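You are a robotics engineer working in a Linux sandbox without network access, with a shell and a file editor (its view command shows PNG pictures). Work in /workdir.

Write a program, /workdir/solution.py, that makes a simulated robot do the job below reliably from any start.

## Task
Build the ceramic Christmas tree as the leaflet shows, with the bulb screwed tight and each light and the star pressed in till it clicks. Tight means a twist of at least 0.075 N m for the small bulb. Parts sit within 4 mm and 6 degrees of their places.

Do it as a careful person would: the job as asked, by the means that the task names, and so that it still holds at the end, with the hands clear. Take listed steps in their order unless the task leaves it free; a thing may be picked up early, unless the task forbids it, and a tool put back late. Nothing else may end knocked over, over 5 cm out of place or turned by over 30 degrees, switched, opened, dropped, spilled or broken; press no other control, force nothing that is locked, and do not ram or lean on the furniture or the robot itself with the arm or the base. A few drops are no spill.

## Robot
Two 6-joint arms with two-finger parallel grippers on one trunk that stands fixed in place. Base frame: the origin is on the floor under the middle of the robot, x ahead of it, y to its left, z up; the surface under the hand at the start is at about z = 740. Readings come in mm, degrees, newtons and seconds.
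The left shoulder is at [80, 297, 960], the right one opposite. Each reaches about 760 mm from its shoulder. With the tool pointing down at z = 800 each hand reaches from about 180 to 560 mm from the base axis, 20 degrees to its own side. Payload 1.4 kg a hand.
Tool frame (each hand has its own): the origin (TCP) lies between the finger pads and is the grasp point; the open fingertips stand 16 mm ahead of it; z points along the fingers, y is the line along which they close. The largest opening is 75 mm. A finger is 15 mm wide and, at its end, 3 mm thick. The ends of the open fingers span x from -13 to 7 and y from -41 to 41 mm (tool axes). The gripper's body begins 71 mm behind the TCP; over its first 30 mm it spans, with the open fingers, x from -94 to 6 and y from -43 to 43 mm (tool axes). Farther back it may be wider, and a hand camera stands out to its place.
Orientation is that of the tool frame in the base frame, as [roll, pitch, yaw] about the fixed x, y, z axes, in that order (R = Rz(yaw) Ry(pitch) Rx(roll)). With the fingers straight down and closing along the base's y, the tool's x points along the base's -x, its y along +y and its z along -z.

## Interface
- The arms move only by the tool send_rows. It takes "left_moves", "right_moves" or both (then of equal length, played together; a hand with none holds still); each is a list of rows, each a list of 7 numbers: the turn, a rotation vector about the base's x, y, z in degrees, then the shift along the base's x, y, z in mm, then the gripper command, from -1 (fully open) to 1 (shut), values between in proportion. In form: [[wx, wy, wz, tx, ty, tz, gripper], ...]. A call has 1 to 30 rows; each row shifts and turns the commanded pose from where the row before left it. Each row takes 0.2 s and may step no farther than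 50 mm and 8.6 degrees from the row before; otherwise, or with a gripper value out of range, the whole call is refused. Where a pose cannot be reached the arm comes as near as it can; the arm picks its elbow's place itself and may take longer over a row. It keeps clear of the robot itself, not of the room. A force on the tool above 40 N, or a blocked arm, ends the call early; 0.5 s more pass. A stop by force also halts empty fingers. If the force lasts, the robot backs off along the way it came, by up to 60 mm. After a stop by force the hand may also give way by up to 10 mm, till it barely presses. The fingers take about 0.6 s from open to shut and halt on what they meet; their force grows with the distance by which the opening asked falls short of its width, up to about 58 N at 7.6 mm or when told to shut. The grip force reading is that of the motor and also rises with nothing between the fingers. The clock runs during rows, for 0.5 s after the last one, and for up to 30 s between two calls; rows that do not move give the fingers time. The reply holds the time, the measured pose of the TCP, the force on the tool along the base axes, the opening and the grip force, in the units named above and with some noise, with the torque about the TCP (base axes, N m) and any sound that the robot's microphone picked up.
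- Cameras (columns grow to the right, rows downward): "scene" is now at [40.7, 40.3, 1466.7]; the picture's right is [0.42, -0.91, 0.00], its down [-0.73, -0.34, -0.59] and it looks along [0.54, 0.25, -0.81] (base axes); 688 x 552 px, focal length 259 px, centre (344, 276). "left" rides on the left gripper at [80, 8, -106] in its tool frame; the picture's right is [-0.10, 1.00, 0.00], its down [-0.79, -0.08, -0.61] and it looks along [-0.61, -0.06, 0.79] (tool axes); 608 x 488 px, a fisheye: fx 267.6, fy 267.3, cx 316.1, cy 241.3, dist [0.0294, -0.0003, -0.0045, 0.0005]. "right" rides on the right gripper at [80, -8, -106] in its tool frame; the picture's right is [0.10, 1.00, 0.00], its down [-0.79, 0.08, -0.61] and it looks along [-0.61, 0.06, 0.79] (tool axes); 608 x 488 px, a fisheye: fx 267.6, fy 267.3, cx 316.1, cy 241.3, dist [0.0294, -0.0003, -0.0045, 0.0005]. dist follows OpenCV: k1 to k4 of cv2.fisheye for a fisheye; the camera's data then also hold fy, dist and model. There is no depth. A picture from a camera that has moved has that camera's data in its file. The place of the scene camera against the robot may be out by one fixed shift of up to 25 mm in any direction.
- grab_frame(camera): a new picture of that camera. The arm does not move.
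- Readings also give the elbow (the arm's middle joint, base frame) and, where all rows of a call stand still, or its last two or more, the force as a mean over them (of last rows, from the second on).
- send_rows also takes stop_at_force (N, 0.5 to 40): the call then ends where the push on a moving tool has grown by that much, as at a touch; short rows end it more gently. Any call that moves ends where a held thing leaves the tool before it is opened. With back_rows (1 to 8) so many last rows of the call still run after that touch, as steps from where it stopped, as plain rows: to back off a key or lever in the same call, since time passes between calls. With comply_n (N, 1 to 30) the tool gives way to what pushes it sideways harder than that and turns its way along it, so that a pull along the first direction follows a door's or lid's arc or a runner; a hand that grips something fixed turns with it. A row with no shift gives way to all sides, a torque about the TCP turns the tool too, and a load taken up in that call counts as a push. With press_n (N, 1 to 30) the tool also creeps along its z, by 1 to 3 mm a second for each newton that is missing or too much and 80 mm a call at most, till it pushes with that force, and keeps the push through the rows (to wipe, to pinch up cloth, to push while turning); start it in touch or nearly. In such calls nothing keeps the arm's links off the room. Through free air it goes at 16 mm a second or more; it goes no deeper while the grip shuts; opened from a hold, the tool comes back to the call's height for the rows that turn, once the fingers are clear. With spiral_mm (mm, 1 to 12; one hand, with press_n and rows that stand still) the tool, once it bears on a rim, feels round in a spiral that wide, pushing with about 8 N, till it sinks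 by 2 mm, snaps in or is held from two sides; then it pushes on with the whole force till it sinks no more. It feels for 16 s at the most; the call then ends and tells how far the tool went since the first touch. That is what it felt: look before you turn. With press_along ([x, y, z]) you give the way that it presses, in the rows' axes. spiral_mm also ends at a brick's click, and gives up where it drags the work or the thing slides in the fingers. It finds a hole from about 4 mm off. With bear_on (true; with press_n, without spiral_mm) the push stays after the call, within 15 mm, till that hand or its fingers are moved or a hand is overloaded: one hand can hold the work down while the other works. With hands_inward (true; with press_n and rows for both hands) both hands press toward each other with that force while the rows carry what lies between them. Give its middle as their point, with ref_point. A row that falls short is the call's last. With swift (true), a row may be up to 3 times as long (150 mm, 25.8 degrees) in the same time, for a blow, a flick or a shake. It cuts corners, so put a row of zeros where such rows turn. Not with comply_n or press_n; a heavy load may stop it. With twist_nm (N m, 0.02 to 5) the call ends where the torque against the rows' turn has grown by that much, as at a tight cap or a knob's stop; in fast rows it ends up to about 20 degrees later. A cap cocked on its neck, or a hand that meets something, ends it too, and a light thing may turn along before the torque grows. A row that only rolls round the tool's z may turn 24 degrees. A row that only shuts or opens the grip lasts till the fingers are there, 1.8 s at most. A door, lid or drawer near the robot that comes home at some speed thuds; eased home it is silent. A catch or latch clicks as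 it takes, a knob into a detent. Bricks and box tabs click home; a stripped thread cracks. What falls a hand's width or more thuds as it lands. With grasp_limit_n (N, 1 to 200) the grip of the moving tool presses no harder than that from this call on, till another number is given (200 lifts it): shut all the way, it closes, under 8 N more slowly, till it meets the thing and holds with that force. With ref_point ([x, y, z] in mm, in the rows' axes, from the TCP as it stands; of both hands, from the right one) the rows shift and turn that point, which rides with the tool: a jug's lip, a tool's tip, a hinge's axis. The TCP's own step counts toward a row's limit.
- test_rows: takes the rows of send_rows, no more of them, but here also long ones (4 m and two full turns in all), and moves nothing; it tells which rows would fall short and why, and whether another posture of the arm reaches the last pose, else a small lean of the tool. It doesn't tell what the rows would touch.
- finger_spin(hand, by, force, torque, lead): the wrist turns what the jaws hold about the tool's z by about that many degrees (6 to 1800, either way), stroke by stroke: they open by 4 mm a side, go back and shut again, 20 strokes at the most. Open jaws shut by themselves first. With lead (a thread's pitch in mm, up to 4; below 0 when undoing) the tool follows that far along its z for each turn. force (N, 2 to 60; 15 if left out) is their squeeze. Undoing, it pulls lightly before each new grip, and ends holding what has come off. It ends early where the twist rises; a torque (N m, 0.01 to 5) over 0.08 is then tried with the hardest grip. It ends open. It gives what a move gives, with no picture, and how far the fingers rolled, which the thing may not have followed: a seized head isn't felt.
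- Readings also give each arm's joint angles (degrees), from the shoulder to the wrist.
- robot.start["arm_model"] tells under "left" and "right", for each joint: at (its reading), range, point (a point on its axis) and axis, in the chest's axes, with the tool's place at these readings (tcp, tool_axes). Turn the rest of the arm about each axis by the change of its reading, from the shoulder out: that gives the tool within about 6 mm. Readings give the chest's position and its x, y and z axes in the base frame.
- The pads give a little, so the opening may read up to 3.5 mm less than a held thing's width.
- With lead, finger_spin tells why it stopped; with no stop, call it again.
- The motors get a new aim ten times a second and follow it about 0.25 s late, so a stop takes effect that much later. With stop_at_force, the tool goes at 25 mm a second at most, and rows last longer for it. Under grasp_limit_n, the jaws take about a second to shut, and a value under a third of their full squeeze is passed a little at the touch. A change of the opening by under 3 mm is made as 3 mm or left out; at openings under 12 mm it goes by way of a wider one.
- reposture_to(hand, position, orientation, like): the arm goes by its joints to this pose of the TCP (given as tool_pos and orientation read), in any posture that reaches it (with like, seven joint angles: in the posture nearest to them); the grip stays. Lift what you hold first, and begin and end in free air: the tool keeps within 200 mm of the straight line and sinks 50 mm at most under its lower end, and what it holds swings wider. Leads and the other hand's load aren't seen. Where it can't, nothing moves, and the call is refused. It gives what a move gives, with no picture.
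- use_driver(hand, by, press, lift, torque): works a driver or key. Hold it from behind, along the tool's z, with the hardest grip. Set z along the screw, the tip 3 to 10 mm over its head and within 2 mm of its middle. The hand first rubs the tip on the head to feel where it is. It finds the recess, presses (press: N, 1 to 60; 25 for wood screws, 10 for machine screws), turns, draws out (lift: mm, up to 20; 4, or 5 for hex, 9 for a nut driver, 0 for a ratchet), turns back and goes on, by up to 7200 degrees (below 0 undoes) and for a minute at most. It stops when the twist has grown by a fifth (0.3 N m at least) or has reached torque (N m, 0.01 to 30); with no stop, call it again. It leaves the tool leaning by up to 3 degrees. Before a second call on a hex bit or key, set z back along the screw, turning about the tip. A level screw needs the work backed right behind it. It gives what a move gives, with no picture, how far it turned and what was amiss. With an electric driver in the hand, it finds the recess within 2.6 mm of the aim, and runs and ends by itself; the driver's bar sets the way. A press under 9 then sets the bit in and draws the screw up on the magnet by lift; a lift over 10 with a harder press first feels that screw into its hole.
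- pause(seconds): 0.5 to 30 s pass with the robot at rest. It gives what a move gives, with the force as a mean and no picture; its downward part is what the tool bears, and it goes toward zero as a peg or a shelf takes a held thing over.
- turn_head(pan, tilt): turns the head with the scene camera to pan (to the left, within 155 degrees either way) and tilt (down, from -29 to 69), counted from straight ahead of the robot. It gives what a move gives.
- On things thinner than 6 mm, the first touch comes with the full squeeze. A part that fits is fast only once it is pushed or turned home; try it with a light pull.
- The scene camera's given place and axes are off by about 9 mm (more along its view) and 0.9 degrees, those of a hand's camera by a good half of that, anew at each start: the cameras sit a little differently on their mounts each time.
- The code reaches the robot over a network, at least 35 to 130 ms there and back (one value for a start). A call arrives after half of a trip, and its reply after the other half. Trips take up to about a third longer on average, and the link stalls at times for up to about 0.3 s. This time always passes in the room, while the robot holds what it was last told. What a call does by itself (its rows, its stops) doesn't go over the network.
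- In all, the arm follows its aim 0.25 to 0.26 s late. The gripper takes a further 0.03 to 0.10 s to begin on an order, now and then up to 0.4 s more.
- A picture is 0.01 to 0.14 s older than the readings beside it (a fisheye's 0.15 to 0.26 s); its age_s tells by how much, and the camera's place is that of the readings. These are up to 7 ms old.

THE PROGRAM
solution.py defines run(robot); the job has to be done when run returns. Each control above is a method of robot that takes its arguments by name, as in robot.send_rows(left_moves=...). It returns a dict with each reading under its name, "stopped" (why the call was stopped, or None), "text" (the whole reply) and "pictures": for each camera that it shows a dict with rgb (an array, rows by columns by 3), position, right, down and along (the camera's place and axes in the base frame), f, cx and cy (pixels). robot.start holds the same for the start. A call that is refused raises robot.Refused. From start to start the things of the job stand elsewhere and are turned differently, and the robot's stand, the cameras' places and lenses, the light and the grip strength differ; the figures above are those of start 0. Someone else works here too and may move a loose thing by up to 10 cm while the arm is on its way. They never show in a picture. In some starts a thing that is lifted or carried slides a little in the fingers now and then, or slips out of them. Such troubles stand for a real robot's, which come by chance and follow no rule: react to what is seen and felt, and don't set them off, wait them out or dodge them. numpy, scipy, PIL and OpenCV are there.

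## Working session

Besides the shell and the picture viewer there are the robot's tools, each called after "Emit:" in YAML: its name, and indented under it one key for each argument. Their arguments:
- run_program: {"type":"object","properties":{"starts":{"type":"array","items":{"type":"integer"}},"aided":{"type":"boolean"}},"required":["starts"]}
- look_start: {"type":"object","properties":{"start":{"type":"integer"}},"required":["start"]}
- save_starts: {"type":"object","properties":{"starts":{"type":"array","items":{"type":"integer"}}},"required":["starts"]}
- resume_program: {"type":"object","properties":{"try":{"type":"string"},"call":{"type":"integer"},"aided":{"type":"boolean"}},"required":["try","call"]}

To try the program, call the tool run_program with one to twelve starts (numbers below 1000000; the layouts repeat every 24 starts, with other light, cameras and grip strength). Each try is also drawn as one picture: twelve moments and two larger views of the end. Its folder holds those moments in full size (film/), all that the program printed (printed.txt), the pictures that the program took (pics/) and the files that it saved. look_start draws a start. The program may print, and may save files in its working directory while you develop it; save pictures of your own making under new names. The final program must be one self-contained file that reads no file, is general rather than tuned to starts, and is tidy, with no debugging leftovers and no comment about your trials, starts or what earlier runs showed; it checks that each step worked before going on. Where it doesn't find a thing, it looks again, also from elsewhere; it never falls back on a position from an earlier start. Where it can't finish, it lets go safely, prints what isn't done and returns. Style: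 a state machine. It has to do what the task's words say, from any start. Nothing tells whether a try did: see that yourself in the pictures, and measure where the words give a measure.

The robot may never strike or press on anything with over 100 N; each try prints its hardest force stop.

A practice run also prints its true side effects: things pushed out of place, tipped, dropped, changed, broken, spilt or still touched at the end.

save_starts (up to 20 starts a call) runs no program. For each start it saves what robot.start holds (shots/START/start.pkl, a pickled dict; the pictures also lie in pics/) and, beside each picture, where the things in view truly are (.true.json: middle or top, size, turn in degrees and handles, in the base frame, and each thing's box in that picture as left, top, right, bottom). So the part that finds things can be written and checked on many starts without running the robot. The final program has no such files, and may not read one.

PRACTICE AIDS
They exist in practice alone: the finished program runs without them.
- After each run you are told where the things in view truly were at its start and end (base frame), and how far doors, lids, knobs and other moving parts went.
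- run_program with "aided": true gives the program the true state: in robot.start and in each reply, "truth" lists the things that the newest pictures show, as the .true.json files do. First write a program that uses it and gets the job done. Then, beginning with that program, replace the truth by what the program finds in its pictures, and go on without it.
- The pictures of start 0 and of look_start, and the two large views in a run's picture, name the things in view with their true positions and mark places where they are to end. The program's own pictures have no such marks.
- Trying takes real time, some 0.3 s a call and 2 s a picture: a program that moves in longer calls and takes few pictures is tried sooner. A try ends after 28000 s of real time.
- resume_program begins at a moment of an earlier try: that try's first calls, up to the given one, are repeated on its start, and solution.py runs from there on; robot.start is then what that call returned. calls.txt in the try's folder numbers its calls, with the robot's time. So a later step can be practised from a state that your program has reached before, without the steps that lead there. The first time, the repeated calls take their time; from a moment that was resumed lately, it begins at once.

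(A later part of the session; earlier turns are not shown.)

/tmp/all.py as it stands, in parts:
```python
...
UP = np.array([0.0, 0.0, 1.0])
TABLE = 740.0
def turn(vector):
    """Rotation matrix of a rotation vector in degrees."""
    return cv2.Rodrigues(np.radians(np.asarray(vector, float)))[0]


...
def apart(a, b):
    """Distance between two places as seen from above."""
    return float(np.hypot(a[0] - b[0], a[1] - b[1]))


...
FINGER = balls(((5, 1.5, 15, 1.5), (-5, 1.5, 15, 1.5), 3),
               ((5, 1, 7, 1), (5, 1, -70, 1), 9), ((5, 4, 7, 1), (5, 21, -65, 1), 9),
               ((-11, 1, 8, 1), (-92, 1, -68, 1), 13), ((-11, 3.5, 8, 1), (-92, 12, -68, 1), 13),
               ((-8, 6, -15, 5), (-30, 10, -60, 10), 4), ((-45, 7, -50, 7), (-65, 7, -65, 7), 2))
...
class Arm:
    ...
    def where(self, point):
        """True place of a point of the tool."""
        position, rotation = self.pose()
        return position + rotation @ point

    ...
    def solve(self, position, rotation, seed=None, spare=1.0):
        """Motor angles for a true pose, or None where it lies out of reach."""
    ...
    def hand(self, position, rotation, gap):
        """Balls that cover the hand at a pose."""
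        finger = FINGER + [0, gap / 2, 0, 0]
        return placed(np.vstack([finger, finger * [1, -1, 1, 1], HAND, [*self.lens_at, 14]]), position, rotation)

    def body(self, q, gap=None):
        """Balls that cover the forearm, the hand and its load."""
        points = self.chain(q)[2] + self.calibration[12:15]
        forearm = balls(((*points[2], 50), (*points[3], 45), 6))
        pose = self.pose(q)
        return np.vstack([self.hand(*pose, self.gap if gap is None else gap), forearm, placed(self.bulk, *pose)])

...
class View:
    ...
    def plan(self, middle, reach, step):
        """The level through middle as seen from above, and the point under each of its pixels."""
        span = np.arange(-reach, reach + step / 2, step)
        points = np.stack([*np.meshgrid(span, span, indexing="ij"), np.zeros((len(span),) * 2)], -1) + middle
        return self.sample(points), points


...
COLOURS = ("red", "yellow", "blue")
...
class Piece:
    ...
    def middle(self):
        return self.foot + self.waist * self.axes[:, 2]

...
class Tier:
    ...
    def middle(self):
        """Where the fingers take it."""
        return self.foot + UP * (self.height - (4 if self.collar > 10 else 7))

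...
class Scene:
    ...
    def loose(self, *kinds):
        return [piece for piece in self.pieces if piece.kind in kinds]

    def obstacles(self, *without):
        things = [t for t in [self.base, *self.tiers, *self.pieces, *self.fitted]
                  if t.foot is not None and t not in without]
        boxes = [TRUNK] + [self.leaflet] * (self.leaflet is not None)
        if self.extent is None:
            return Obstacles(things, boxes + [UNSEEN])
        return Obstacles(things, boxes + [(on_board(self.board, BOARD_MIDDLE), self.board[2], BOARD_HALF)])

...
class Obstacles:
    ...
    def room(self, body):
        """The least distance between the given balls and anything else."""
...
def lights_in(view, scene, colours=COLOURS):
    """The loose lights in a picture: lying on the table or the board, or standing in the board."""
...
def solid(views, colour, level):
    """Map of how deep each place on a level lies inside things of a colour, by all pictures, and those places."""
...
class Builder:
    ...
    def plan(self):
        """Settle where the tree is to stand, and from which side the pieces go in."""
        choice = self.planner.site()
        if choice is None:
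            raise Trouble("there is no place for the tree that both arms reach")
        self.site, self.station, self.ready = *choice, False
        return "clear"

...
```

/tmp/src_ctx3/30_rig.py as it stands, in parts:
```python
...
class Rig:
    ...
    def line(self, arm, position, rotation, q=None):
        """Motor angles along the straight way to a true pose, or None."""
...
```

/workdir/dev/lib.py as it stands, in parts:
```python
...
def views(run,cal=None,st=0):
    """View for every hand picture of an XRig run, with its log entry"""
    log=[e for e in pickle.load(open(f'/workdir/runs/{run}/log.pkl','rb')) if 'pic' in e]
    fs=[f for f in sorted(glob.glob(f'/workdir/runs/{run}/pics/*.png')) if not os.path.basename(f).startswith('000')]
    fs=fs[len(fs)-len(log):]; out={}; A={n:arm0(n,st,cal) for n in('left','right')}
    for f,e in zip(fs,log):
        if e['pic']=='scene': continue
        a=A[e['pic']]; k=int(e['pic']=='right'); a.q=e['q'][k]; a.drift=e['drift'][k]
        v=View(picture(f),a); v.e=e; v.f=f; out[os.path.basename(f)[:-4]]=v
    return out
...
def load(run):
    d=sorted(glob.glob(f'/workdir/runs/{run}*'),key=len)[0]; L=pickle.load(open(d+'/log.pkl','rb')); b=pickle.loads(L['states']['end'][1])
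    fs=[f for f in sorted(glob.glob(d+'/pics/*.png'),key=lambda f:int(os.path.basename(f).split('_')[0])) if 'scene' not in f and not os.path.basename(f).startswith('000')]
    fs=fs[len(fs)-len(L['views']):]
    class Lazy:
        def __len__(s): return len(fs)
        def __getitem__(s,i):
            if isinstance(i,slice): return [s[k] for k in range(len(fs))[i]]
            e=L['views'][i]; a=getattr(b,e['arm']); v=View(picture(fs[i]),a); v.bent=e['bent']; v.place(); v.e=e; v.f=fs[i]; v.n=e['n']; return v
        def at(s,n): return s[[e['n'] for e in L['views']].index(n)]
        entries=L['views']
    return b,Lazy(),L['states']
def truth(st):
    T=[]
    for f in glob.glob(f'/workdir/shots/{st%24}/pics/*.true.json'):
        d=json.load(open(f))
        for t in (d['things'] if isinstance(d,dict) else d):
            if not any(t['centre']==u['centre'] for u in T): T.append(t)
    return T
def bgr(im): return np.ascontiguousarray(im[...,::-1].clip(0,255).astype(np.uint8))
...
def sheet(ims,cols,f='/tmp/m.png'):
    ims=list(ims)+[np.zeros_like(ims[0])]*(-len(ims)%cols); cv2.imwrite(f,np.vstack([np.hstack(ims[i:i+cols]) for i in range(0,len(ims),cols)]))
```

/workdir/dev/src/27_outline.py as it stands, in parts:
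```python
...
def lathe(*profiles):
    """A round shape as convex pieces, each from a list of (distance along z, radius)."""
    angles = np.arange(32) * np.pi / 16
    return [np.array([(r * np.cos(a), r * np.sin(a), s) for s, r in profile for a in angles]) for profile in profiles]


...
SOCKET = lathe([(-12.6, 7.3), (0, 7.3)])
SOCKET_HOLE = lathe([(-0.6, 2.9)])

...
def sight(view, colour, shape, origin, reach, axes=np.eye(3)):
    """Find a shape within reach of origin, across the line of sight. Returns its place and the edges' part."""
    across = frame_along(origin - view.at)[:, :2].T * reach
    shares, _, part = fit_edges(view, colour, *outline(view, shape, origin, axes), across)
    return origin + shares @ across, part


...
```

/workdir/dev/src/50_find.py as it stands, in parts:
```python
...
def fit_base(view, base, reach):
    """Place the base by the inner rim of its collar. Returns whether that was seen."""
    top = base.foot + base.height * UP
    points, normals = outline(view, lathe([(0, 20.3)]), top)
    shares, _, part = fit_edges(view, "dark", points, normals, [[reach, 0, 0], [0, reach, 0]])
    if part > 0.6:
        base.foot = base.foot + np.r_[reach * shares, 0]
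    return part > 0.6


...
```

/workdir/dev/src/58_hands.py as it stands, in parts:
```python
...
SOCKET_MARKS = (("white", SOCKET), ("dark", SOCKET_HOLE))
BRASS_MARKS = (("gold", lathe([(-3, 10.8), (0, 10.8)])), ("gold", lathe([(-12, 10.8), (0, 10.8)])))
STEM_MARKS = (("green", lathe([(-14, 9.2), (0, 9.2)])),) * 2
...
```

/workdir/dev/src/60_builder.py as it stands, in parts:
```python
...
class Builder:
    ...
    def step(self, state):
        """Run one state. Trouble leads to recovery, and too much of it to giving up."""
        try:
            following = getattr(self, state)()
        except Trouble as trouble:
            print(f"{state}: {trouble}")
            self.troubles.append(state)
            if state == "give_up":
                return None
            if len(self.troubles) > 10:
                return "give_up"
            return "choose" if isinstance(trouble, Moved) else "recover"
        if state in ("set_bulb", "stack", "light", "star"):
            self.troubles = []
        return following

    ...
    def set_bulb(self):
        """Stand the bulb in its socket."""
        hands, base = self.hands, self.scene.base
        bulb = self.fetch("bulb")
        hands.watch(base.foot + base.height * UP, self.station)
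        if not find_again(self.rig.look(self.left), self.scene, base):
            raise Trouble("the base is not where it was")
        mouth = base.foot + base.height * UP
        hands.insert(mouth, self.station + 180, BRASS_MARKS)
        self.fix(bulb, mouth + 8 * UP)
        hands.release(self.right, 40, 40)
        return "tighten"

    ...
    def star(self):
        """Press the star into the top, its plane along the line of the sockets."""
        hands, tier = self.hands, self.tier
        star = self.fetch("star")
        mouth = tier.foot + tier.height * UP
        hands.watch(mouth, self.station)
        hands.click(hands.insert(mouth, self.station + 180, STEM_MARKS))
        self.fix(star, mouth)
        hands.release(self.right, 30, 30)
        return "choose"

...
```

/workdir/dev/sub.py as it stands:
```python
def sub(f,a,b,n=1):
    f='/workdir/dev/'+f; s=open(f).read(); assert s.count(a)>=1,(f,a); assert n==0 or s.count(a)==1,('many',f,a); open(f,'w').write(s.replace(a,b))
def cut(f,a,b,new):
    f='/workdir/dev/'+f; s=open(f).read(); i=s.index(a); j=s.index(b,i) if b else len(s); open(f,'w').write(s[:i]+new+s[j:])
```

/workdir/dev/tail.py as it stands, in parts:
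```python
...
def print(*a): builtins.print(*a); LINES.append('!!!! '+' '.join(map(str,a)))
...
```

View /tmp/m.png

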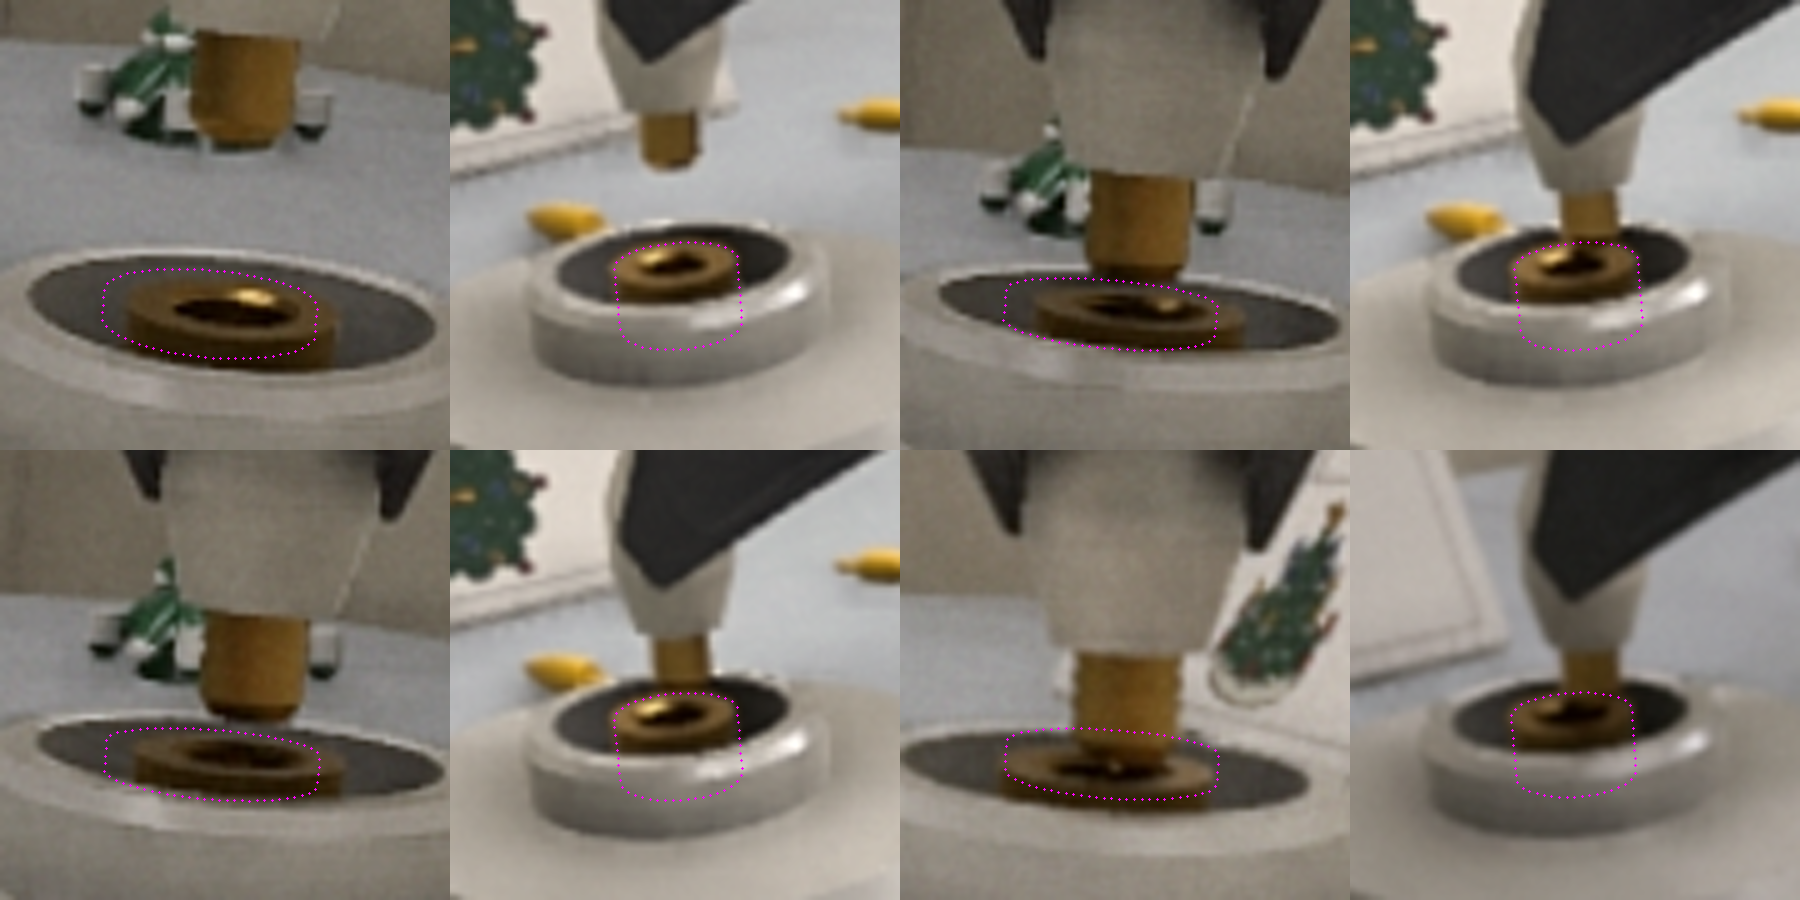

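```bash
cd /workdir/dev; python3 - <<'E'
from sub import *
cut('src/58_hands.py','BRASS_MARKS = ','STEM_MARKS','WELL_MARKS = (("dark", WELL),) * 2\n')
sub('src/60_builder.py','BRASS_MARKS','WELL_MARKS')
sub('src/27_outline.py','SOCKET_HOLE = ','WELL = lathe([(0, 20.3)])\nSOCKET_HOLE = ')
sub('src/50_find.py','lathe([(0, 20.3)])','WELL')
E
cat > t.py <<'E'
from lib import *
for run in ('040_start125','040_start127','040_start132','040_start122'):
    b,V,S=load(run)
    es=[i for i,e in enumerate(V.entries) if e['state']=='set_bulb']
    k=[i for i in es if V.entries[i]['arm']=='left'][0]; print(run)
    v=V[k]; B=copy.copy(b.scene.base); m=B.foot+47*UP
    for i in es[es.index(k)+1:][:12]:
        v=V[i]; p,part=sight(v,'dark',WELL,m,10); print('  ',v.arm.name[0],p-m,round(part,2),end='\n' if v.arm.name=='left' else '')
E
python3 t.py; cd ..; grep -v "jaws\|descend\|lift" runs/040_start122/log.txt | cut -c1-200 | head -42;  grep -A22 "== tighten" runs/040_start131/log.txt | cut -c1-250 | head -30
```

```text
040_start125
   r [ 1.73 -1.41 -0.8 ] 1.0   l [0.2  0.23 0.06] 1.0
   r [ 2.43 -1.76 -0.82] 0.9   l [0.3  0.39 0.  ] 0.93
   r [ 3.53 -2.32 -0.33] 0.99   l [0.3  0.35 0.06] 0.93
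   r [ 2.07 -1.5  -0.87] 1.0   l [0.26 0.3  0.06] 0.97
   r [ 1.5  -1.12 -0.77] 0.9   l [ 0.28  0.41 -0.06] 0.93
   r [ 2.31 -1.6  -0.57] 0.92   l [0.31 0.41 0.  ] 1.0
040_start127
   r [-0.54 -0.37 -2.02] 1.0   l [-0.01  0.1  -0.21] 1.0
   r [-0.63  0.01 -2.08] 0.92   l [ 0.02  0.11 -0.15] 0.93
040_start132
   r [-5.21  3.06 -4.47] 1.0   l [-7.87 -8.12 -3.41] 1.0
   r [-4.06  2.73 -3.63] 0.9   l [-7.87 -8.12 -3.41] 0.91
   r [-4.63  3.17 -3.63] 0.9   l [-7.88 -8.11 -3.47] 0.92
   r [-4.4   2.97 -3.37] 1.0   l [-7.83 -8.15 -3.28] 0.95
   r [-5.14  3.82 -2.48] 0.9   l [-7.84 -8.14 -3.35] 0.92
   r [-5.35  3.78 -3.66] 0.91   l [-7.81 -8.17 -3.22] 1.0
040_start122
   r [-3.96  5.89  2.74] 0.97   l [-2.58 -2.1   0.35] 0.94
   r [-5.09  7.57  3.27] 0.87   l [-2.16 -1.77  0.35] 0.94
   0 == calibrate t 0.0 real 0
  71 == choose t 169.4 real 288
  71 == plan t 169.4 real 288
  71 == clear t 169.4 real 293
  71  take blue light [432.8 124.5 745.9] left -31 10 28.7
  73   again blue light True [431.4 125.5 745.9] d [-1.5  1.   0. ] yaw -30.8 0.2 []
  81  take red light [380.8 210.4 745.9] left 3 10 28.7
  84   again red light True [381.3 210.7 745.9] d [0.5 0.3 0. ] yaw 2.9 0.2 [([376.0, 213.0, 746.0], 4.0, 90, [740.0, 752.0])]
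  92  take yellow light [452.5 195.1 745.9] left 8 10 28.7
  95   again yellow light True [453.8 195.5 745.9] d [1.3 0.4 0. ] yaw 7.9 0.1 [([448.0, 198.0, 746.0], 9.0, 90, [740.0, 752.0])]
 103 == shift t 246.7 real 371
 103  take base [597.8 212.4 783. ] left -9 20 75
 106   again base True [597.2 213.3 783. ] d [-0.6  0.9  0. ] yaw 0.0 0.0 [([592.0, 217.0, 763.0], -156.0, 0, [740.0, 787.0])]
 113   drive l [0. 0. 0.] 1 at [487.9 173.7 788.4] F [ 1.8 -0.7  1.6] [([484.0, 175.0, 769.0], -163.0, 2, [742.0, 796.0])]
 114   drive l [0. 0. 0.] 3 at [486.1 171.4 787.5] F [ 1.5 -0.4  4.9] [([481.0, 172.0, 769.0], -163.0, 3, [740.0, 797.0])]
 115   drive l [0. 0. 0.] 0 at [486.6 171.2 787.9] F [-1.   0.9 -1. ] [([481.0, 172.0, 769.0], -163.0, 3, [740.0, 798.0])]
 115   stand [489.8 176.4 740. ] high 5.6
 117 == clear t 270.2 real 402
 117 == choose t 270.2 real 402
 117 == set_bulb t 270.2 real 402
 117  take bulb [304.3 -51.9 751. ] right 71 10 39.0
 119   again bulb True [303.4 -52.5 751. ] d [-0.9 -0.5  0. ] yaw -109.3 -0.3 [([301.0, -49.0, 751.0], -175.0, 94, [736.0, 765.0])]
 127  take bulb [497.9 -94.5 769.4] right -65 -35 39.0
 131   again bulb True [493.8 -97.  769.4] d [-4.1 -2.5  0. ] yaw -62.6 2.3 [([491.0, -92.0, 770.0], -145.0, 94, [753.0, 787.0])]
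 138   again base True [496.4 161.4 783. ] d [  6.5 -15.    0. ] yaw -6.2 0.0 [([482.0, 171.0, 768.0], -163.0, 5, [738.0, 797.0])]
 141   offset miss [ -1.9   5.2 -11.4] mouth [492.8 167.2 790.5]  g [-3.6  5.8  3.5] 0.97 | g [-1.1 -1.3  1.1] 0.53 | g [ 0.  -0.3 -1.2] 0.96 | g [ 2.3  1.8 -0.3] 1.00
 144   offset FAILED ['g [-2.6  5.3  8.4] 0.35', 'g [ 1.1 -2.7  8.5] 0.61', 'g [0.  0.  0.1] 0.98', 'g [ 2.1  2.4 -2.4] 1.00']
!!!! set_bulb: the bulb and its place are not seen well enough
 144 == recover t None real 473
!!!! recover: there is no place to lay the bulb
 145 == recover t 323.2 real 475
!!!! recover: there is no place to lay the bulb
 146 == recover t 324.5 real 476
!!!! recover: there is no place to lay the bulb
 147 == recover t 325.9 real 478
 147 end recover real 478 {'send_rows': (106, 284), 'grab_frame': (41, 75)}
 121 == tighten t 278.6 real 442
 124   jaws l 50 -> 49.5 (0 N) F [-0.2  0.7  0.7]
 126   again base True [414.7 129.3 783. ] d [ 1.6 -2.4  0. ] yaw 0.0 0.0 [([411.0, 138.0, 763.0], -168.0, 0, [740.0, 787.0])]
 127   descend l at [414.7 129.3 820. ] err [ 0.6 -0.7  0.6] F [0.1 0.2 0.5]
 128   jaws l 0 -> 20.8 (16 N) F [0.9 0.  2.2]
 129    TEXT fingers rolled: 720.0 | strokes: 6
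 130    TEXT fingers rolled: 290.0 | strokes: 3 | stopped: the grip shut on nothing
 131    TEXT fingers rolled: 102.0 | strokes: 2 | stopped: the grip shut on nothing
 132    TEXT fingers rolled: 0.0 | strokes: 0 | stopped: the jaws are shut, and hold nothing
 133    TEXT fingers rolled: 0.0 | strokes: 0 | stopped: the jaws are shut, and hold nothing
 134    TEXT fingers rolled: 0.0 | strokes: 0 | stopped: the jaws are shut, and hold nothing
 135    TEXT fingers rolled: 0.0 | strokes: 0 | stopped: the jaws are shut, and hold nothing
 136    TEXT fingers rolled: 0.0 | strokes: 0 | stopped: the jaws are shut, and hold nothing
 137   jaws l 50 -> 49.8 (0 N) F [-0.4 -0.1  0.4]
 140   reset l [-0.3  0.  -0.3 -0.  -0.5 -0.4]
!!!! tighten: the bulb does not come tight
 140 == recover t 413.2 real 570
 141   jaws r 75 -> 75.0 (0 N) F [-1.8  1.3 -0.7]
 143   jaws l 75 -> 74.8 (0 N) F [ 0.6 -0.9  0.5]
 146   reset r [-0.  -0.1  0.  -0.6  0.3  0.2]
 148   reset l [-0.1 -0.4  0.3 -0.5  0.1 -0.8]
 148 == survey t 421.7 real 578
 170 == choose t 457.1 real 625
 170 == tighten t 457.1 real 625
 171   jaws l 50 -> 49.8 (0 N) F [-0.3 -0.5 -0.6]
 173   again base True [415.3 131.6 783. ] d [-4.5  0.5  0. ] yaw 0.0 0.0 [([412.0, 138.0, 763.0], -169.0, 0, [740.0, 787.0])]
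 174   descend l at [415.3 131.6 820. ] err [-0.   1.4  0.6] F [ 0.3 -0.4  0.2]
 175   jaws l 0 -> 20.5 (12 N) F [-3.4  0.3  0.6]
 176    TEXT fingers rolled: 5.0 | strokes: 2 | stopped: the twist at the wrist rose to the torque asked for
 177    TEXT fingers rolled: 0.0 | strokes: 2 | stopped: the twist at the wrist rose to the torque asked for
```

```bash
cd /workdir; grep -h "fingers rolled" runs/040_start1{21,23,24,26,28,29,30,32}/log.txt | cut -c1-110; grep -A75 "== tighten" runs/040_start132/log.txt | grep -v "fingers rolled\|reset\|jaws\|descend" | cut -c1-200 | head -48; cd dev; cat > t.py <<'E'
from lib import *
b,V,S=load('040_start122')
es=[i for i,e in enumerate(V.entries) if e['state']=='calibrate'][-10:]
ims=[bgr(V[i].rgb)[0:330,100:520][::-1,::-1] for i in es[4:]]+[bgr(V.at(n).rgb)[0:330,100:520][::-1,::-1] for n in (107,139)]
sheet(ims,4)
b0=pickle.loads(S[71][1]); print([(p.kind,p.middle[:2].round()) for p in b0.scene.pieces])
E
python3 t.py
```

```text
 166    TEXT fingers rolled: 720.0 | strokes: 6
 167    TEXT fingers rolled: 348.0 | strokes: 5 | stopped: the twist at the wrist rose to the torque asked for
 168    TEXT fingers rolled: 210.0 | strokes: 4 | stopped: the twist at the wrist rose to the torque asked for
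 169    TEXT fingers rolled: 23.0 | strokes: 2 | stopped: the twist at the wrist rose to the torque asked for
 150    TEXT fingers rolled: 720.0 | strokes: 6
 151    TEXT fingers rolled: 537.0 | strokes: 6 | stopped: the twist at the wrist rose to the torque asked for
 152    TEXT fingers rolled: 5.0 | strokes: 2 | stopped: the twist at the wrist rose to the torque asked for
 153    TEXT fingers rolled: 3.0 | strokes: 2 | stopped: the twist at the wrist rose to the torque asked for
 176    TEXT fingers rolled: 720.0 | strokes: 6
 177    TEXT fingers rolled: 383.0 | strokes: 5 | stopped: the twist at the wrist rose to the torque asked for
 178    TEXT fingers rolled: 7.0 | strokes: 2 | stopped: the twist at the wrist rose to the torque asked for
 179    TEXT fingers rolled: 7.0 | strokes: 2 | stopped: the twist at the wrist rose to the torque asked for
 294    TEXT fingers rolled: 720.0 | strokes: 6
 295    TEXT fingers rolled: 487.0 | strokes: 6 | stopped: the twist at the wrist rose to the torque asked for
 296    TEXT fingers rolled: 0.0 | strokes: 2 | stopped: the twist at the wrist rose to the torque asked for
 297    TEXT fingers rolled: 0.0 | strokes: 2 | stopped: the twist at the wrist rose to the torque asked for
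 165    TEXT fingers rolled: 720.0 | strokes: 6
 166    TEXT fingers rolled: 406.0 | strokes: 5 | stopped: the twist at the wrist rose to the torque asked for
 167    TEXT fingers rolled: 0.0 | strokes: 2 | stopped: the twist at the wrist rose to the torque asked for
 168    TEXT fingers rolled: 0.0 | strokes: 2 | stopped: the twist at the wrist rose to the torque asked for
 155    TEXT fingers rolled: 720.0 | strokes: 6
 156    TEXT fingers rolled: 484.0 | strokes: 6 | stopped: the twist at the wrist rose to the torque asked for
 157    TEXT fingers rolled: 0.0 | strokes: 2 | stopped: the twist at the wrist rose to the torque asked for
 158    TEXT fingers rolled: 0.0 | strokes: 2 | stopped: the twist at the wrist rose to the torque asked for
 121    TEXT fingers rolled: 720.0 | strokes: 6
 122    TEXT fingers rolled: 367.0 | strokes: 5 | stopped: the twist at the wrist rose to the torque asked for
 123    TEXT fingers rolled: 5.0 | strokes: 2 | stopped: the twist at the wrist rose to the torque asked for
 124    TEXT fingers rolled: 0.0 | strokes: 2 | stopped: the twist at the wrist rose to the torque asked for
 227    TEXT fingers rolled: 720.0 | strokes: 6
 228    TEXT fingers rolled: 484.0 | strokes: 6 | stopped: the grip shut on nothing
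 229    TEXT fingers rolled: 0.0 | strokes: 0 | stopped: the jaws are shut, and hold nothing
 230    TEXT fingers rolled: 0.0 | strokes: 0 | stopped: the jaws are shut, and hold nothing
 231    TEXT fingers rolled: 0.0 | strokes: 0 | stopped: the jaws are shut, and hold nothing
 232    TEXT fingers rolled: 0.0 | strokes: 0 | stopped: the jaws are shut, and hold nothing
 233    TEXT fingers rolled: 0.0 | strokes: 0 | stopped: the jaws are shut, and hold nothing
 234    TEXT fingers rolled: 0.0 | strokes: 0 | stopped: the jaws are shut, and hold nothing
 219 == tighten t 427.2 real 577
 224   again base True [484.4 180.9 783. ] d [ 2.3 -0.8  0. ] yaw -4.1 0.0 [([492.0, 168.0, 763.0], 160.0, 0, [740.0, 787.0])]
!!!! tighten: the bulb does not come tight
 238 == recover t 586.2 real 723
 246 == survey t 594.5 real 730
 268 == choose t 630.4 real 779
 268 == plan t 630.4 real 779
!!!! plan: there is no place for the tree that both arms reach
 268 == recover t 630.4 real 780
 276 == survey t 642.4 real 789
 298 == choose t 681.1 real 840
 298 == plan t 681.1 real 840
 298 == clear t 681.1 real 841
 298  take yellow light [585.4  80.3 745.9] left -144 -10 28.7
 301   again yellow light True [589.1  78.  745.9] d [ 3.8 -2.3  0. ] yaw -143.0 0.5 [([588.0, 67.0, 746.0], -144.0, 90, [740.0, 752.0])]
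 304   lift FAILED 
!!!! clear: a pose lies out of the left arm's reach
 304 == recover t 700.9 real 859
 307   lift l gap 10.6 F [ 1.7 -0.8 -0.7]
!!!! recover: there is no place to lay the yellow light
 307 == recover t 704.5 real 863
 307 end recover real 863 {'send_rows': (205, 462), 'grab_frame': (87, 143), 'reposture_to': (7, 4), 'finger_spin': (8, 126)}
[('star', array([519.,  21.])), ('bulb', array([304., -52.])), ('yellow', array([583., -89.])), ('blue', array([ 504., -173.])), ('red', array([ 322., -120.])), ('yellow', array([314., 225.])), ('blue', array([433., 124.])), ('red', array([634., -37.])), ('red', array([ 360., -181.])), ('yellow', array([349.,  27.])), ('blue', array([383., 360.])), ('blue', array([372., 142.])), ('red', array([381., 210.])), ('yellow', array([645.,  35.])), ('red', array([429., 298.])), ('red', array([ 454., -235.])), ('yellow', array([453., 195.]))]
```

View /tmp/m.png

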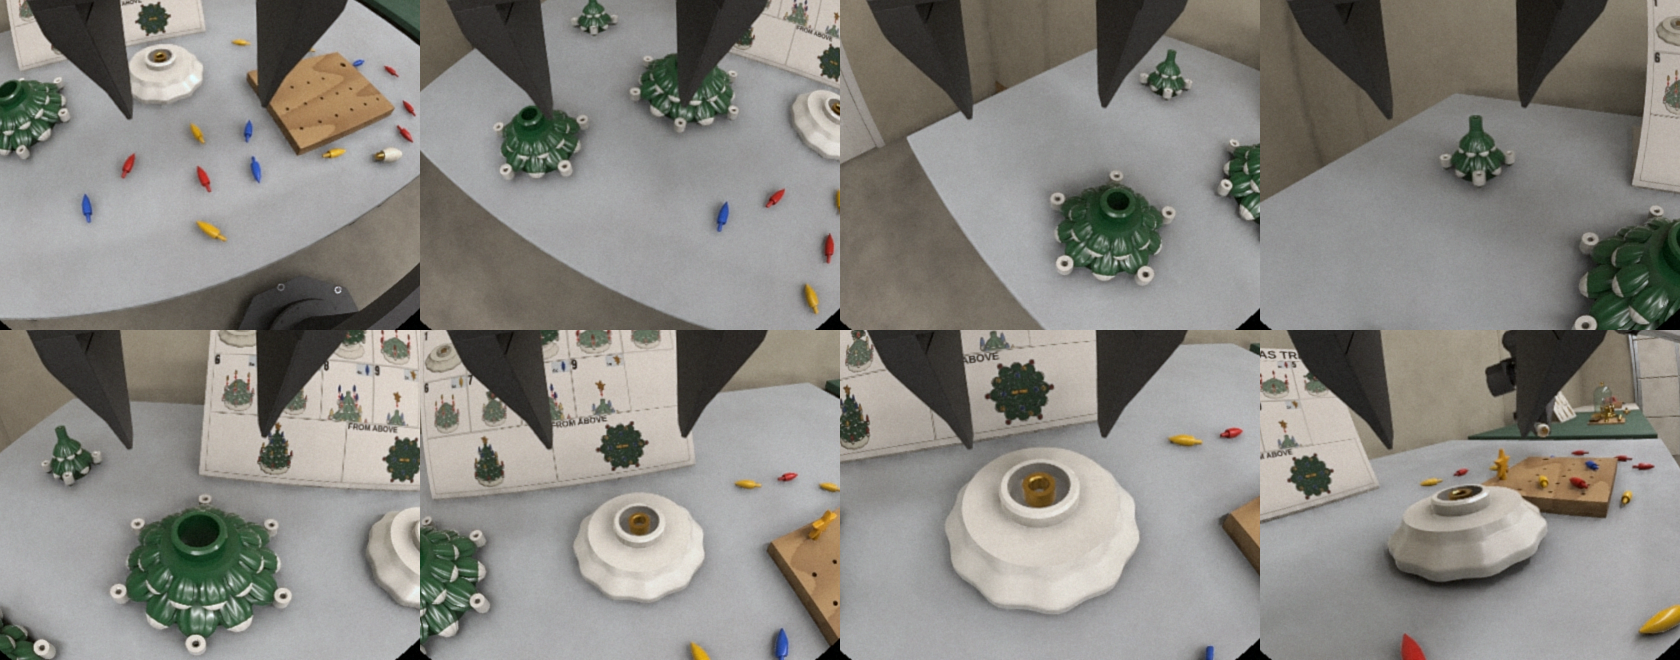

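```bash
cd /workdir/dev; cat > plot.py <<'E'
from lib import *
def why(arm,pose,gap,ob,rise=45):
    p,R=pose; h=arm.hand(p+4*UP,R,gap); h[2*len(FINGER):,3]+=6; low=arm.solve(p,R,spare=4); high=None if low is None else arm.solve(p+rise*UP,R,low,spare=4)
    return round(ob.room(h),1), low is not None, high is not None and (round(ob.room(arm.body(high,gap))),round(ob.room(arm.body(low)[-6:])))
def plot(sc,site=None,k=.45,title=''):
    im=np.full((int(750*k),int(1400*k),3),230,np.uint8); f=lambda p:(int((950-p[1])*k),int((900-p[0])*k))
    for t in [sc.base,*sc.tiers]:
        if t.foot is not None: cv2.circle(im,f(t.foot),int((t.ring+(7 if t.count else -6))*k),(0,120,0) if t.count else (120,120,120),2)
    if site is not None: cv2.circle(im,f(site),int(96*k),(255,0,255),1)
    for top,yaw,half in sc.obstacles().boxes: cv2.polylines(im,[np.array([f(top+turn([0,0,yaw])@[half[0]*i,half[1]*j,0]) for i,j in((1,1),(1,-1),(-1,-1),(-1,1))])],True,(0,80,160))
    for i,p in enumerate(sc.pieces):
        c=dict(red=(0,0,255),yellow=(0,190,220),blue=(255,0,0),bulb=(90,90,90),star=(0,140,255))[p.kind]
        cv2.line(im,f(p.foot),f(p.foot+p.length*p.axes[:,2]),c,4); cv2.circle(im,f(p.foot),2,(0,0,0),-1); cv2.putText(im,str(i),f(p.middle+[-25,-10,0]),0,.35,(0,0,0))
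    cv2.putText(im,title,(5,15),0,.5,(0,0,0)); return im
def states(run):
    d=sorted(glob.glob(f'/workdir/runs/{run}*'),key=len)[0]; return pickle.load(open(d+'/log.pkl','rb'))['states']
def at(run,n): return pickle.loads(states(run)[n][1])
E
cd ..; for s in 124 126 132; do grep "== plan\|!!!!" runs/040_start$s/log.txt | cut -c1-90; done; cd dev; cat > t.py <<'E'
from plot import *
ims=[]
for s in range(121,133):
    S=states(f'040_start{s}'); n=min(k for k in S if k!='end' and k>0); b=pickle.loads(S[n][1]); sc=b.scene
    print(s,n,S[n][0],[len(sc.loose(k)) for k in (*COLOURS,'bulb','star')],[t.foot is not None for t in sc.tiers],'base',sc.base.foot[:2],'cal',b.left.calibration[12:15],b.right.calibration[12:15],'leaf',sc.leaflet and (sc.leaflet[0][0]-150).round())
    ims.append(plot(sc,b.site,title=str(s)))
sheet(ims,3)
E
python3 t.py
```

```text
  69 == plan t 164.3 real 281
!!!! plan: there is no place for the tree that both arms reach
  99 == plan t 228.0 real 354
  70 == plan t 157.5 real 264
!!!! plan: there is no place for the tree that both arms reach
 100 == plan t 220.7 real 335
!!!! clear: the blue light is not where it was
 145 == plan t 314.4 real 443
!!!! plan: there is no place for the tree that both arms reach
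 175 == plan t 366.2 real 498
  70 == plan t 152.3 real 262
!!!! plan: there is no place for the tree that both arms reach
 100 == plan t 213.9 real 330
!!!! clear: the yellow light lies elsewhere
 146 == plan t None real 431
!!!! tighten: the bulb does not come tight
 268 == plan t 630.4 real 779
!!!! plan: there is no place for the tree that both arms reach
 298 == plan t 681.1 real 840
!!!! clear: a pose lies out of the left arm's reach
!!!! recover: there is no place to lay the yellow light
121 71 clear [6, 5, 4, 1, 1] [True, True, True] base [460.73 256.57] cal [-1.47  2.16  0.27] [ 1.54 -2.1  -0.94] leaf 732.0
122 71 clear [6, 5, 4, 1, 1] [True, True, True] base [597.82 212.41] cal [-1.32 -0.93  0.21] [1.8  0.62 0.12] leaf 720.0
123 70 clear [6, 5, 4, 1, 1] [True, True, True] base [478.   140.73] cal [-4.06  0.24 -2.87] [ 3.73 -0.19 -1.32] leaf 736.0
124 69 recover [7, 6, 5, 1, 1] [True, True, True] base [801.81 641.68] cal [ 4.85  1.08 -3.6 ] [-5.   -0.91 -0.01] leaf None
125 69 clear [6, 5, 4, 1, 1] [True, True, True] base [441.6  199.94] cal [ 1.55 -2.13 -0.94] [-1.5   1.99 -2.91] leaf 664.0
126 70 recover [6, 5, 4, 1, 1] [True, True, True] base [813.24 128.82] cal [ 2.36 -2.33 -5.54] [-2.39  2.33 -2.96] leaf 652.0
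127 70 clear [6, 5, 4, 1, 1] [True, True, True] base [456.53 158.33] cal [ 0.36 -1.05  4.03] [-0.79  1.26  4.93] leaf 620.0
128 71 clear [6, 5, 4, 1, 1] [True, True, True] base [578.65 134.04] cal [ 0.71  0.55 -0.73] [-0.69 -0.31  0.76] leaf None
129 70 clear [6, 5, 4, 1, 1] [True, True, True] base [492.25 100.32] cal [-2.29 -0.96 -1.68] [ 2.09  1.11 -0.5 ] leaf 704.0
130 70 clear [6, 5, 4, 1, 1] [True, True, True] base [397.3  198.02] cal [-2.5   0.27  0.14] [ 2.56 -0.39 -1.27] leaf None
131 70 clear [6, 5, 4, 1, 1] [True, True, True] base [418.03 127.71] cal [-1.89 -0.17  1.54] [1.87 0.21 3.65] leaf 644.0
132 70 recover [6, 5, 4, 1, 1] [True, True, True] base [849.05 129.36] cal [ 4.06  1.74 -1.44] [-3.91 -1.77  0.78] leaf 688.0
```

View /tmp/m.png

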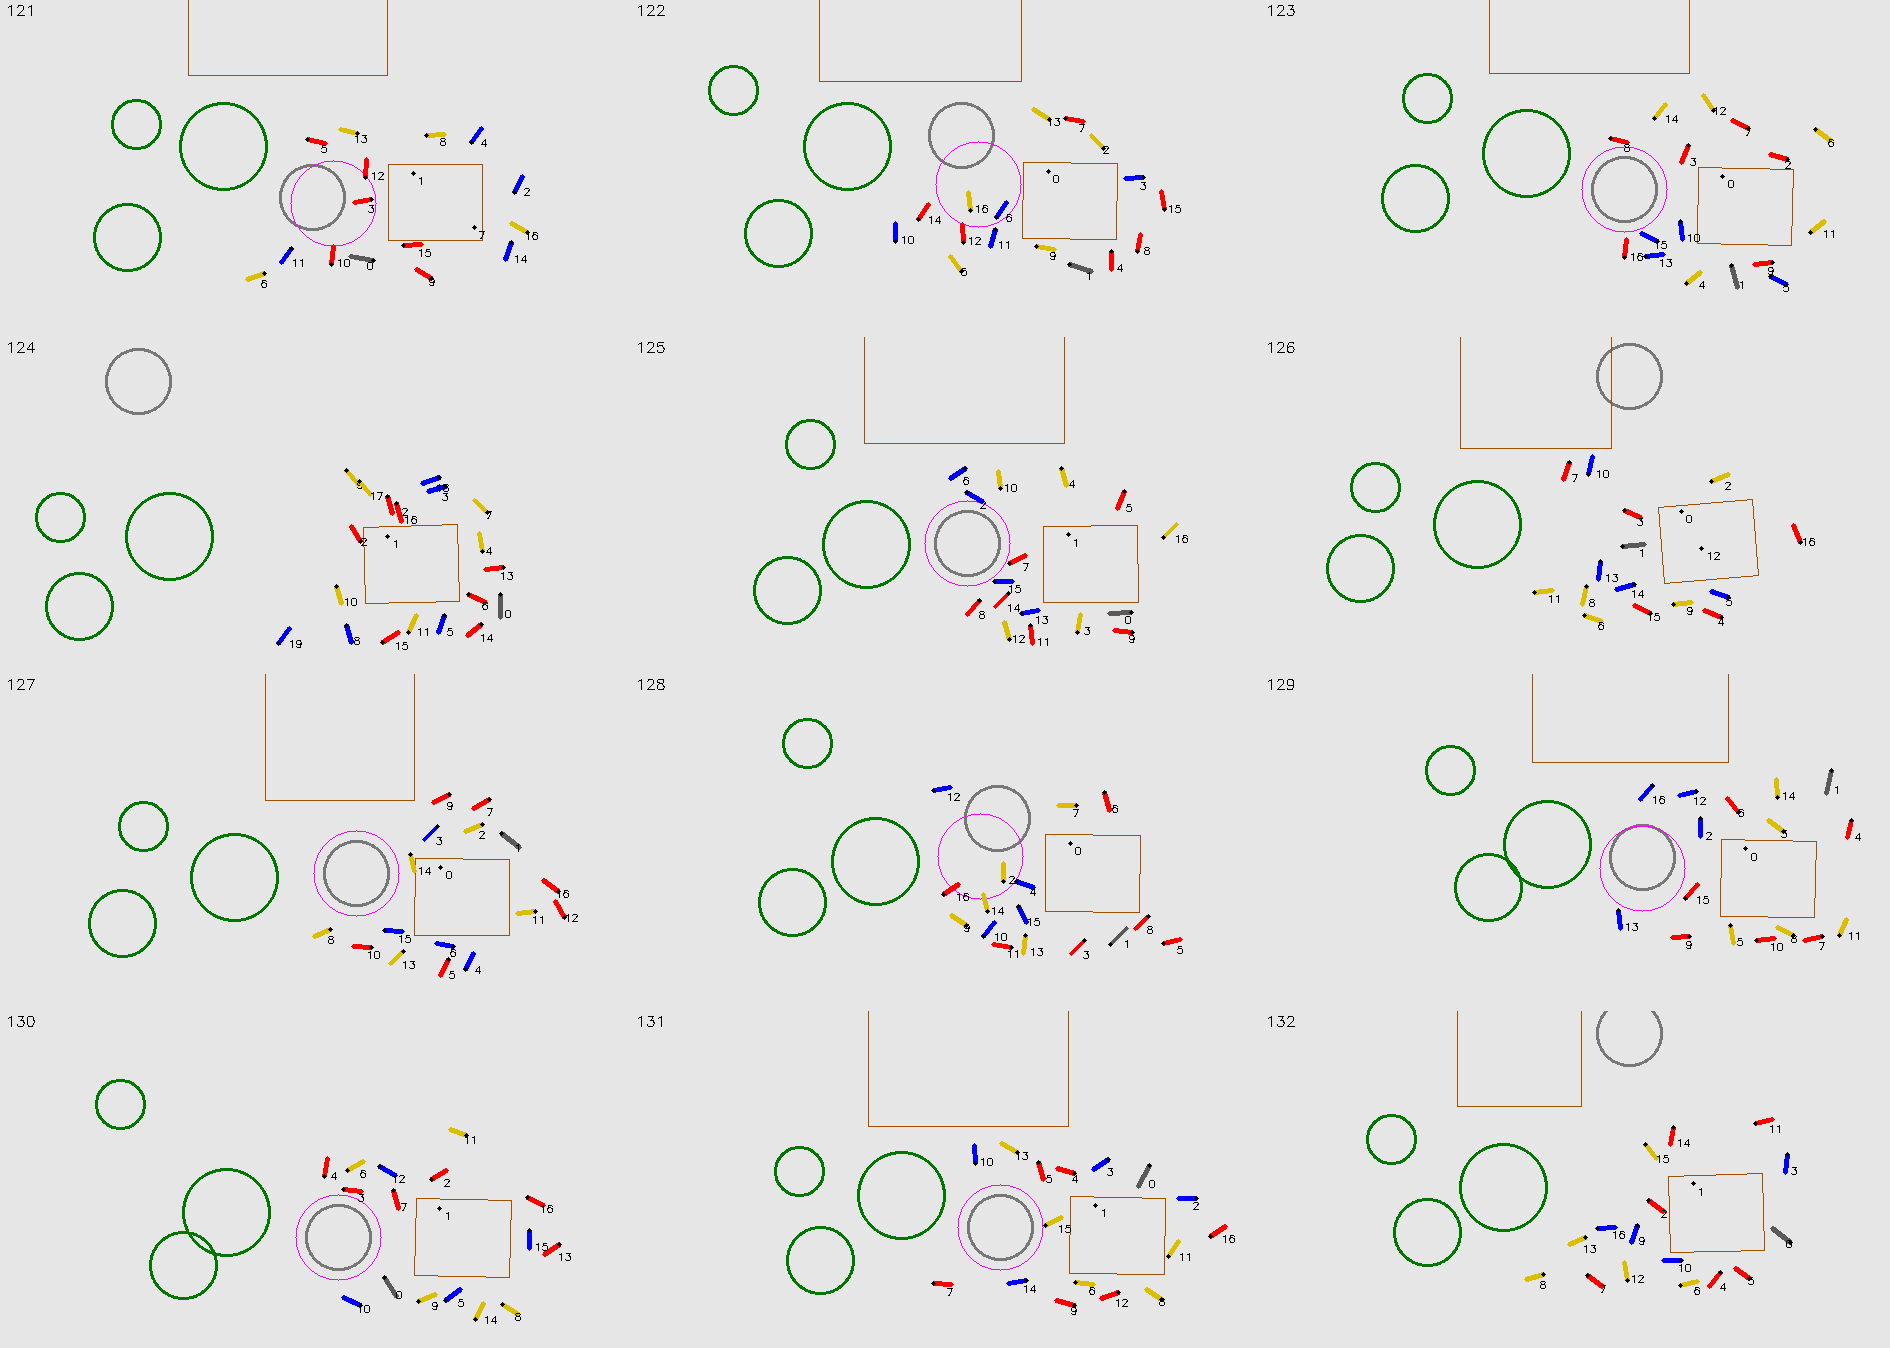

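```bash
cd /workdir/dev; cat > t.py <<'E'
from plot import *
ims=[]
for s in (124,126,128,130,132,127):
    b,V,S=load(f'040_start{s}'); vs=[V[i] for i,e in enumerate(V.entries) if e['state']=='calibrate'][-10:]
    d,p=solid(vs,'cream',TABLE); 
    R=[];W=[]
    for v in vs:
        rgb,pts=v.plan(np.array([500.,300,TABLE]),660,4); w=(np.linalg.norm(pts-v.at,axis=2)<650); R.append(np.where(w[...,None],rgb,np.nan))
    med=np.nan_to_num(np.nanmedian(R,0)); im=bgr(med); im2=im.copy(); im2[d>0]=im2[d>0]//2+np.array([0,0,120],np.uint8)
    ims.append(cv2.resize(np.vstack([im[90:290][::-1,::-1],im2[90:290][::-1,::-1]]),None,fx=1.6,fy=1.6))
    if s==124:
        sc=b.scene
        for v in vs:
            L=lights_in(v,sc); T=truth(s); print(v.n,v.arm.name,v.at,[(l.kind[0],(l.middle-min([t['centre'] for t in T],key=lambda c:apart(c,l.middle)))[:2].round().tolist()) for l in L if l.kind!='blue'][:5])
sheet(ims,3)
E
python3 t.py 2>&1 | grep -v Warn; sed -n 44,70p ../runs/040_start124/calls.txt | cut -c1-150
```

```text
  med=np.nan_to_num(np.nanmedian(R,0)); im=bgr(med); im2=im.copy(); im2[d>0]=im2[d>0]//2+np.array([0,0,120],np.uint8)
50 right [ 227.59 -272.63 1045.24] [('r', [-2.0, 4.0]), ('r', [-2.0, 7.0]), ('r', [-7.0, 4.0]), ('r', [-0.0, 9.0]), ('y', [-6.0, 6.0])]
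52 right [ 262.5   -90.3  1045.06] [('r', [-1.0, 9.0]), ('r', [0.0, 9.0]), ('r', [-6.0, 6.0]), ('r', [-5.0, 14.0]), ('r', [-7.0, 14.0])]
54 right [ 442.29  -93.35 1006.2 ] [('r', [-24.0, -5.0]), ('y', [-24.0, -59.0]), ('y', [-32.0, -13.0])]
56 right [ 420.84 -267.39 1000.53] [('r', [2.0, 22.0]), ('y', [5.0, 14.0]), ('y', [7.0, 16.0]), ('y', [-3.0, -13.0])]
59 left [ 225.31  260.69 1046.19] [('r', [-7.0, 6.0]), ('r', [-2.0, 7.0]), ('r', [-3.0, 9.0]), ('r', [-11.0, 11.0]), ('r', [-7.0, 14.0])]
61 left [ 242.61  415.3  1046.07] [('r', [-9.0, 12.0]), ('y', [-8.0, 9.0])]
63 left [ 278.13  596.89 1045.08] []
65 left [424.26 556.2  962.15] []
67 left [ 428.84  418.08 1001.39] [('y', [-7.0, 14.0])]
69 left [ 418.51  252.29 1002.11] [('r', [-10.0, 12.0]), ('r', [-6.0, 15.0]), ('y', [-9.0, 15.0]), ('y', [-2.0, 14.0])]
44 110.1 s grab_frame
45 112.7 s send_rows
46 112.8 s grab_frame
47 118.4 s send_rows
48 131.0 s send_rows
49 131.1 s grab_frame
50 133.5 s send_rows
51 133.6 s grab_frame
52 136.2 s send_rows
53 136.3 s grab_frame
54 138.9 s send_rows
55 139.0 s grab_frame
56 143.1 s send_rows
57 146.1 s send_rows
58 146.2 s grab_frame
59 149.0 s send_rows
60 149.1 s grab_frame
61 151.9 s send_rows
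62 152.0 s grab_frame
63 154.5 s send_rows
64 154.6 s grab_frame
65 157.0 s send_rows
66 157.1 s grab_frame
67 159.7 s send_rows
68 159.8 s grab_frame
69 164.3 s send_rows
70 185.2 s send_rows
```

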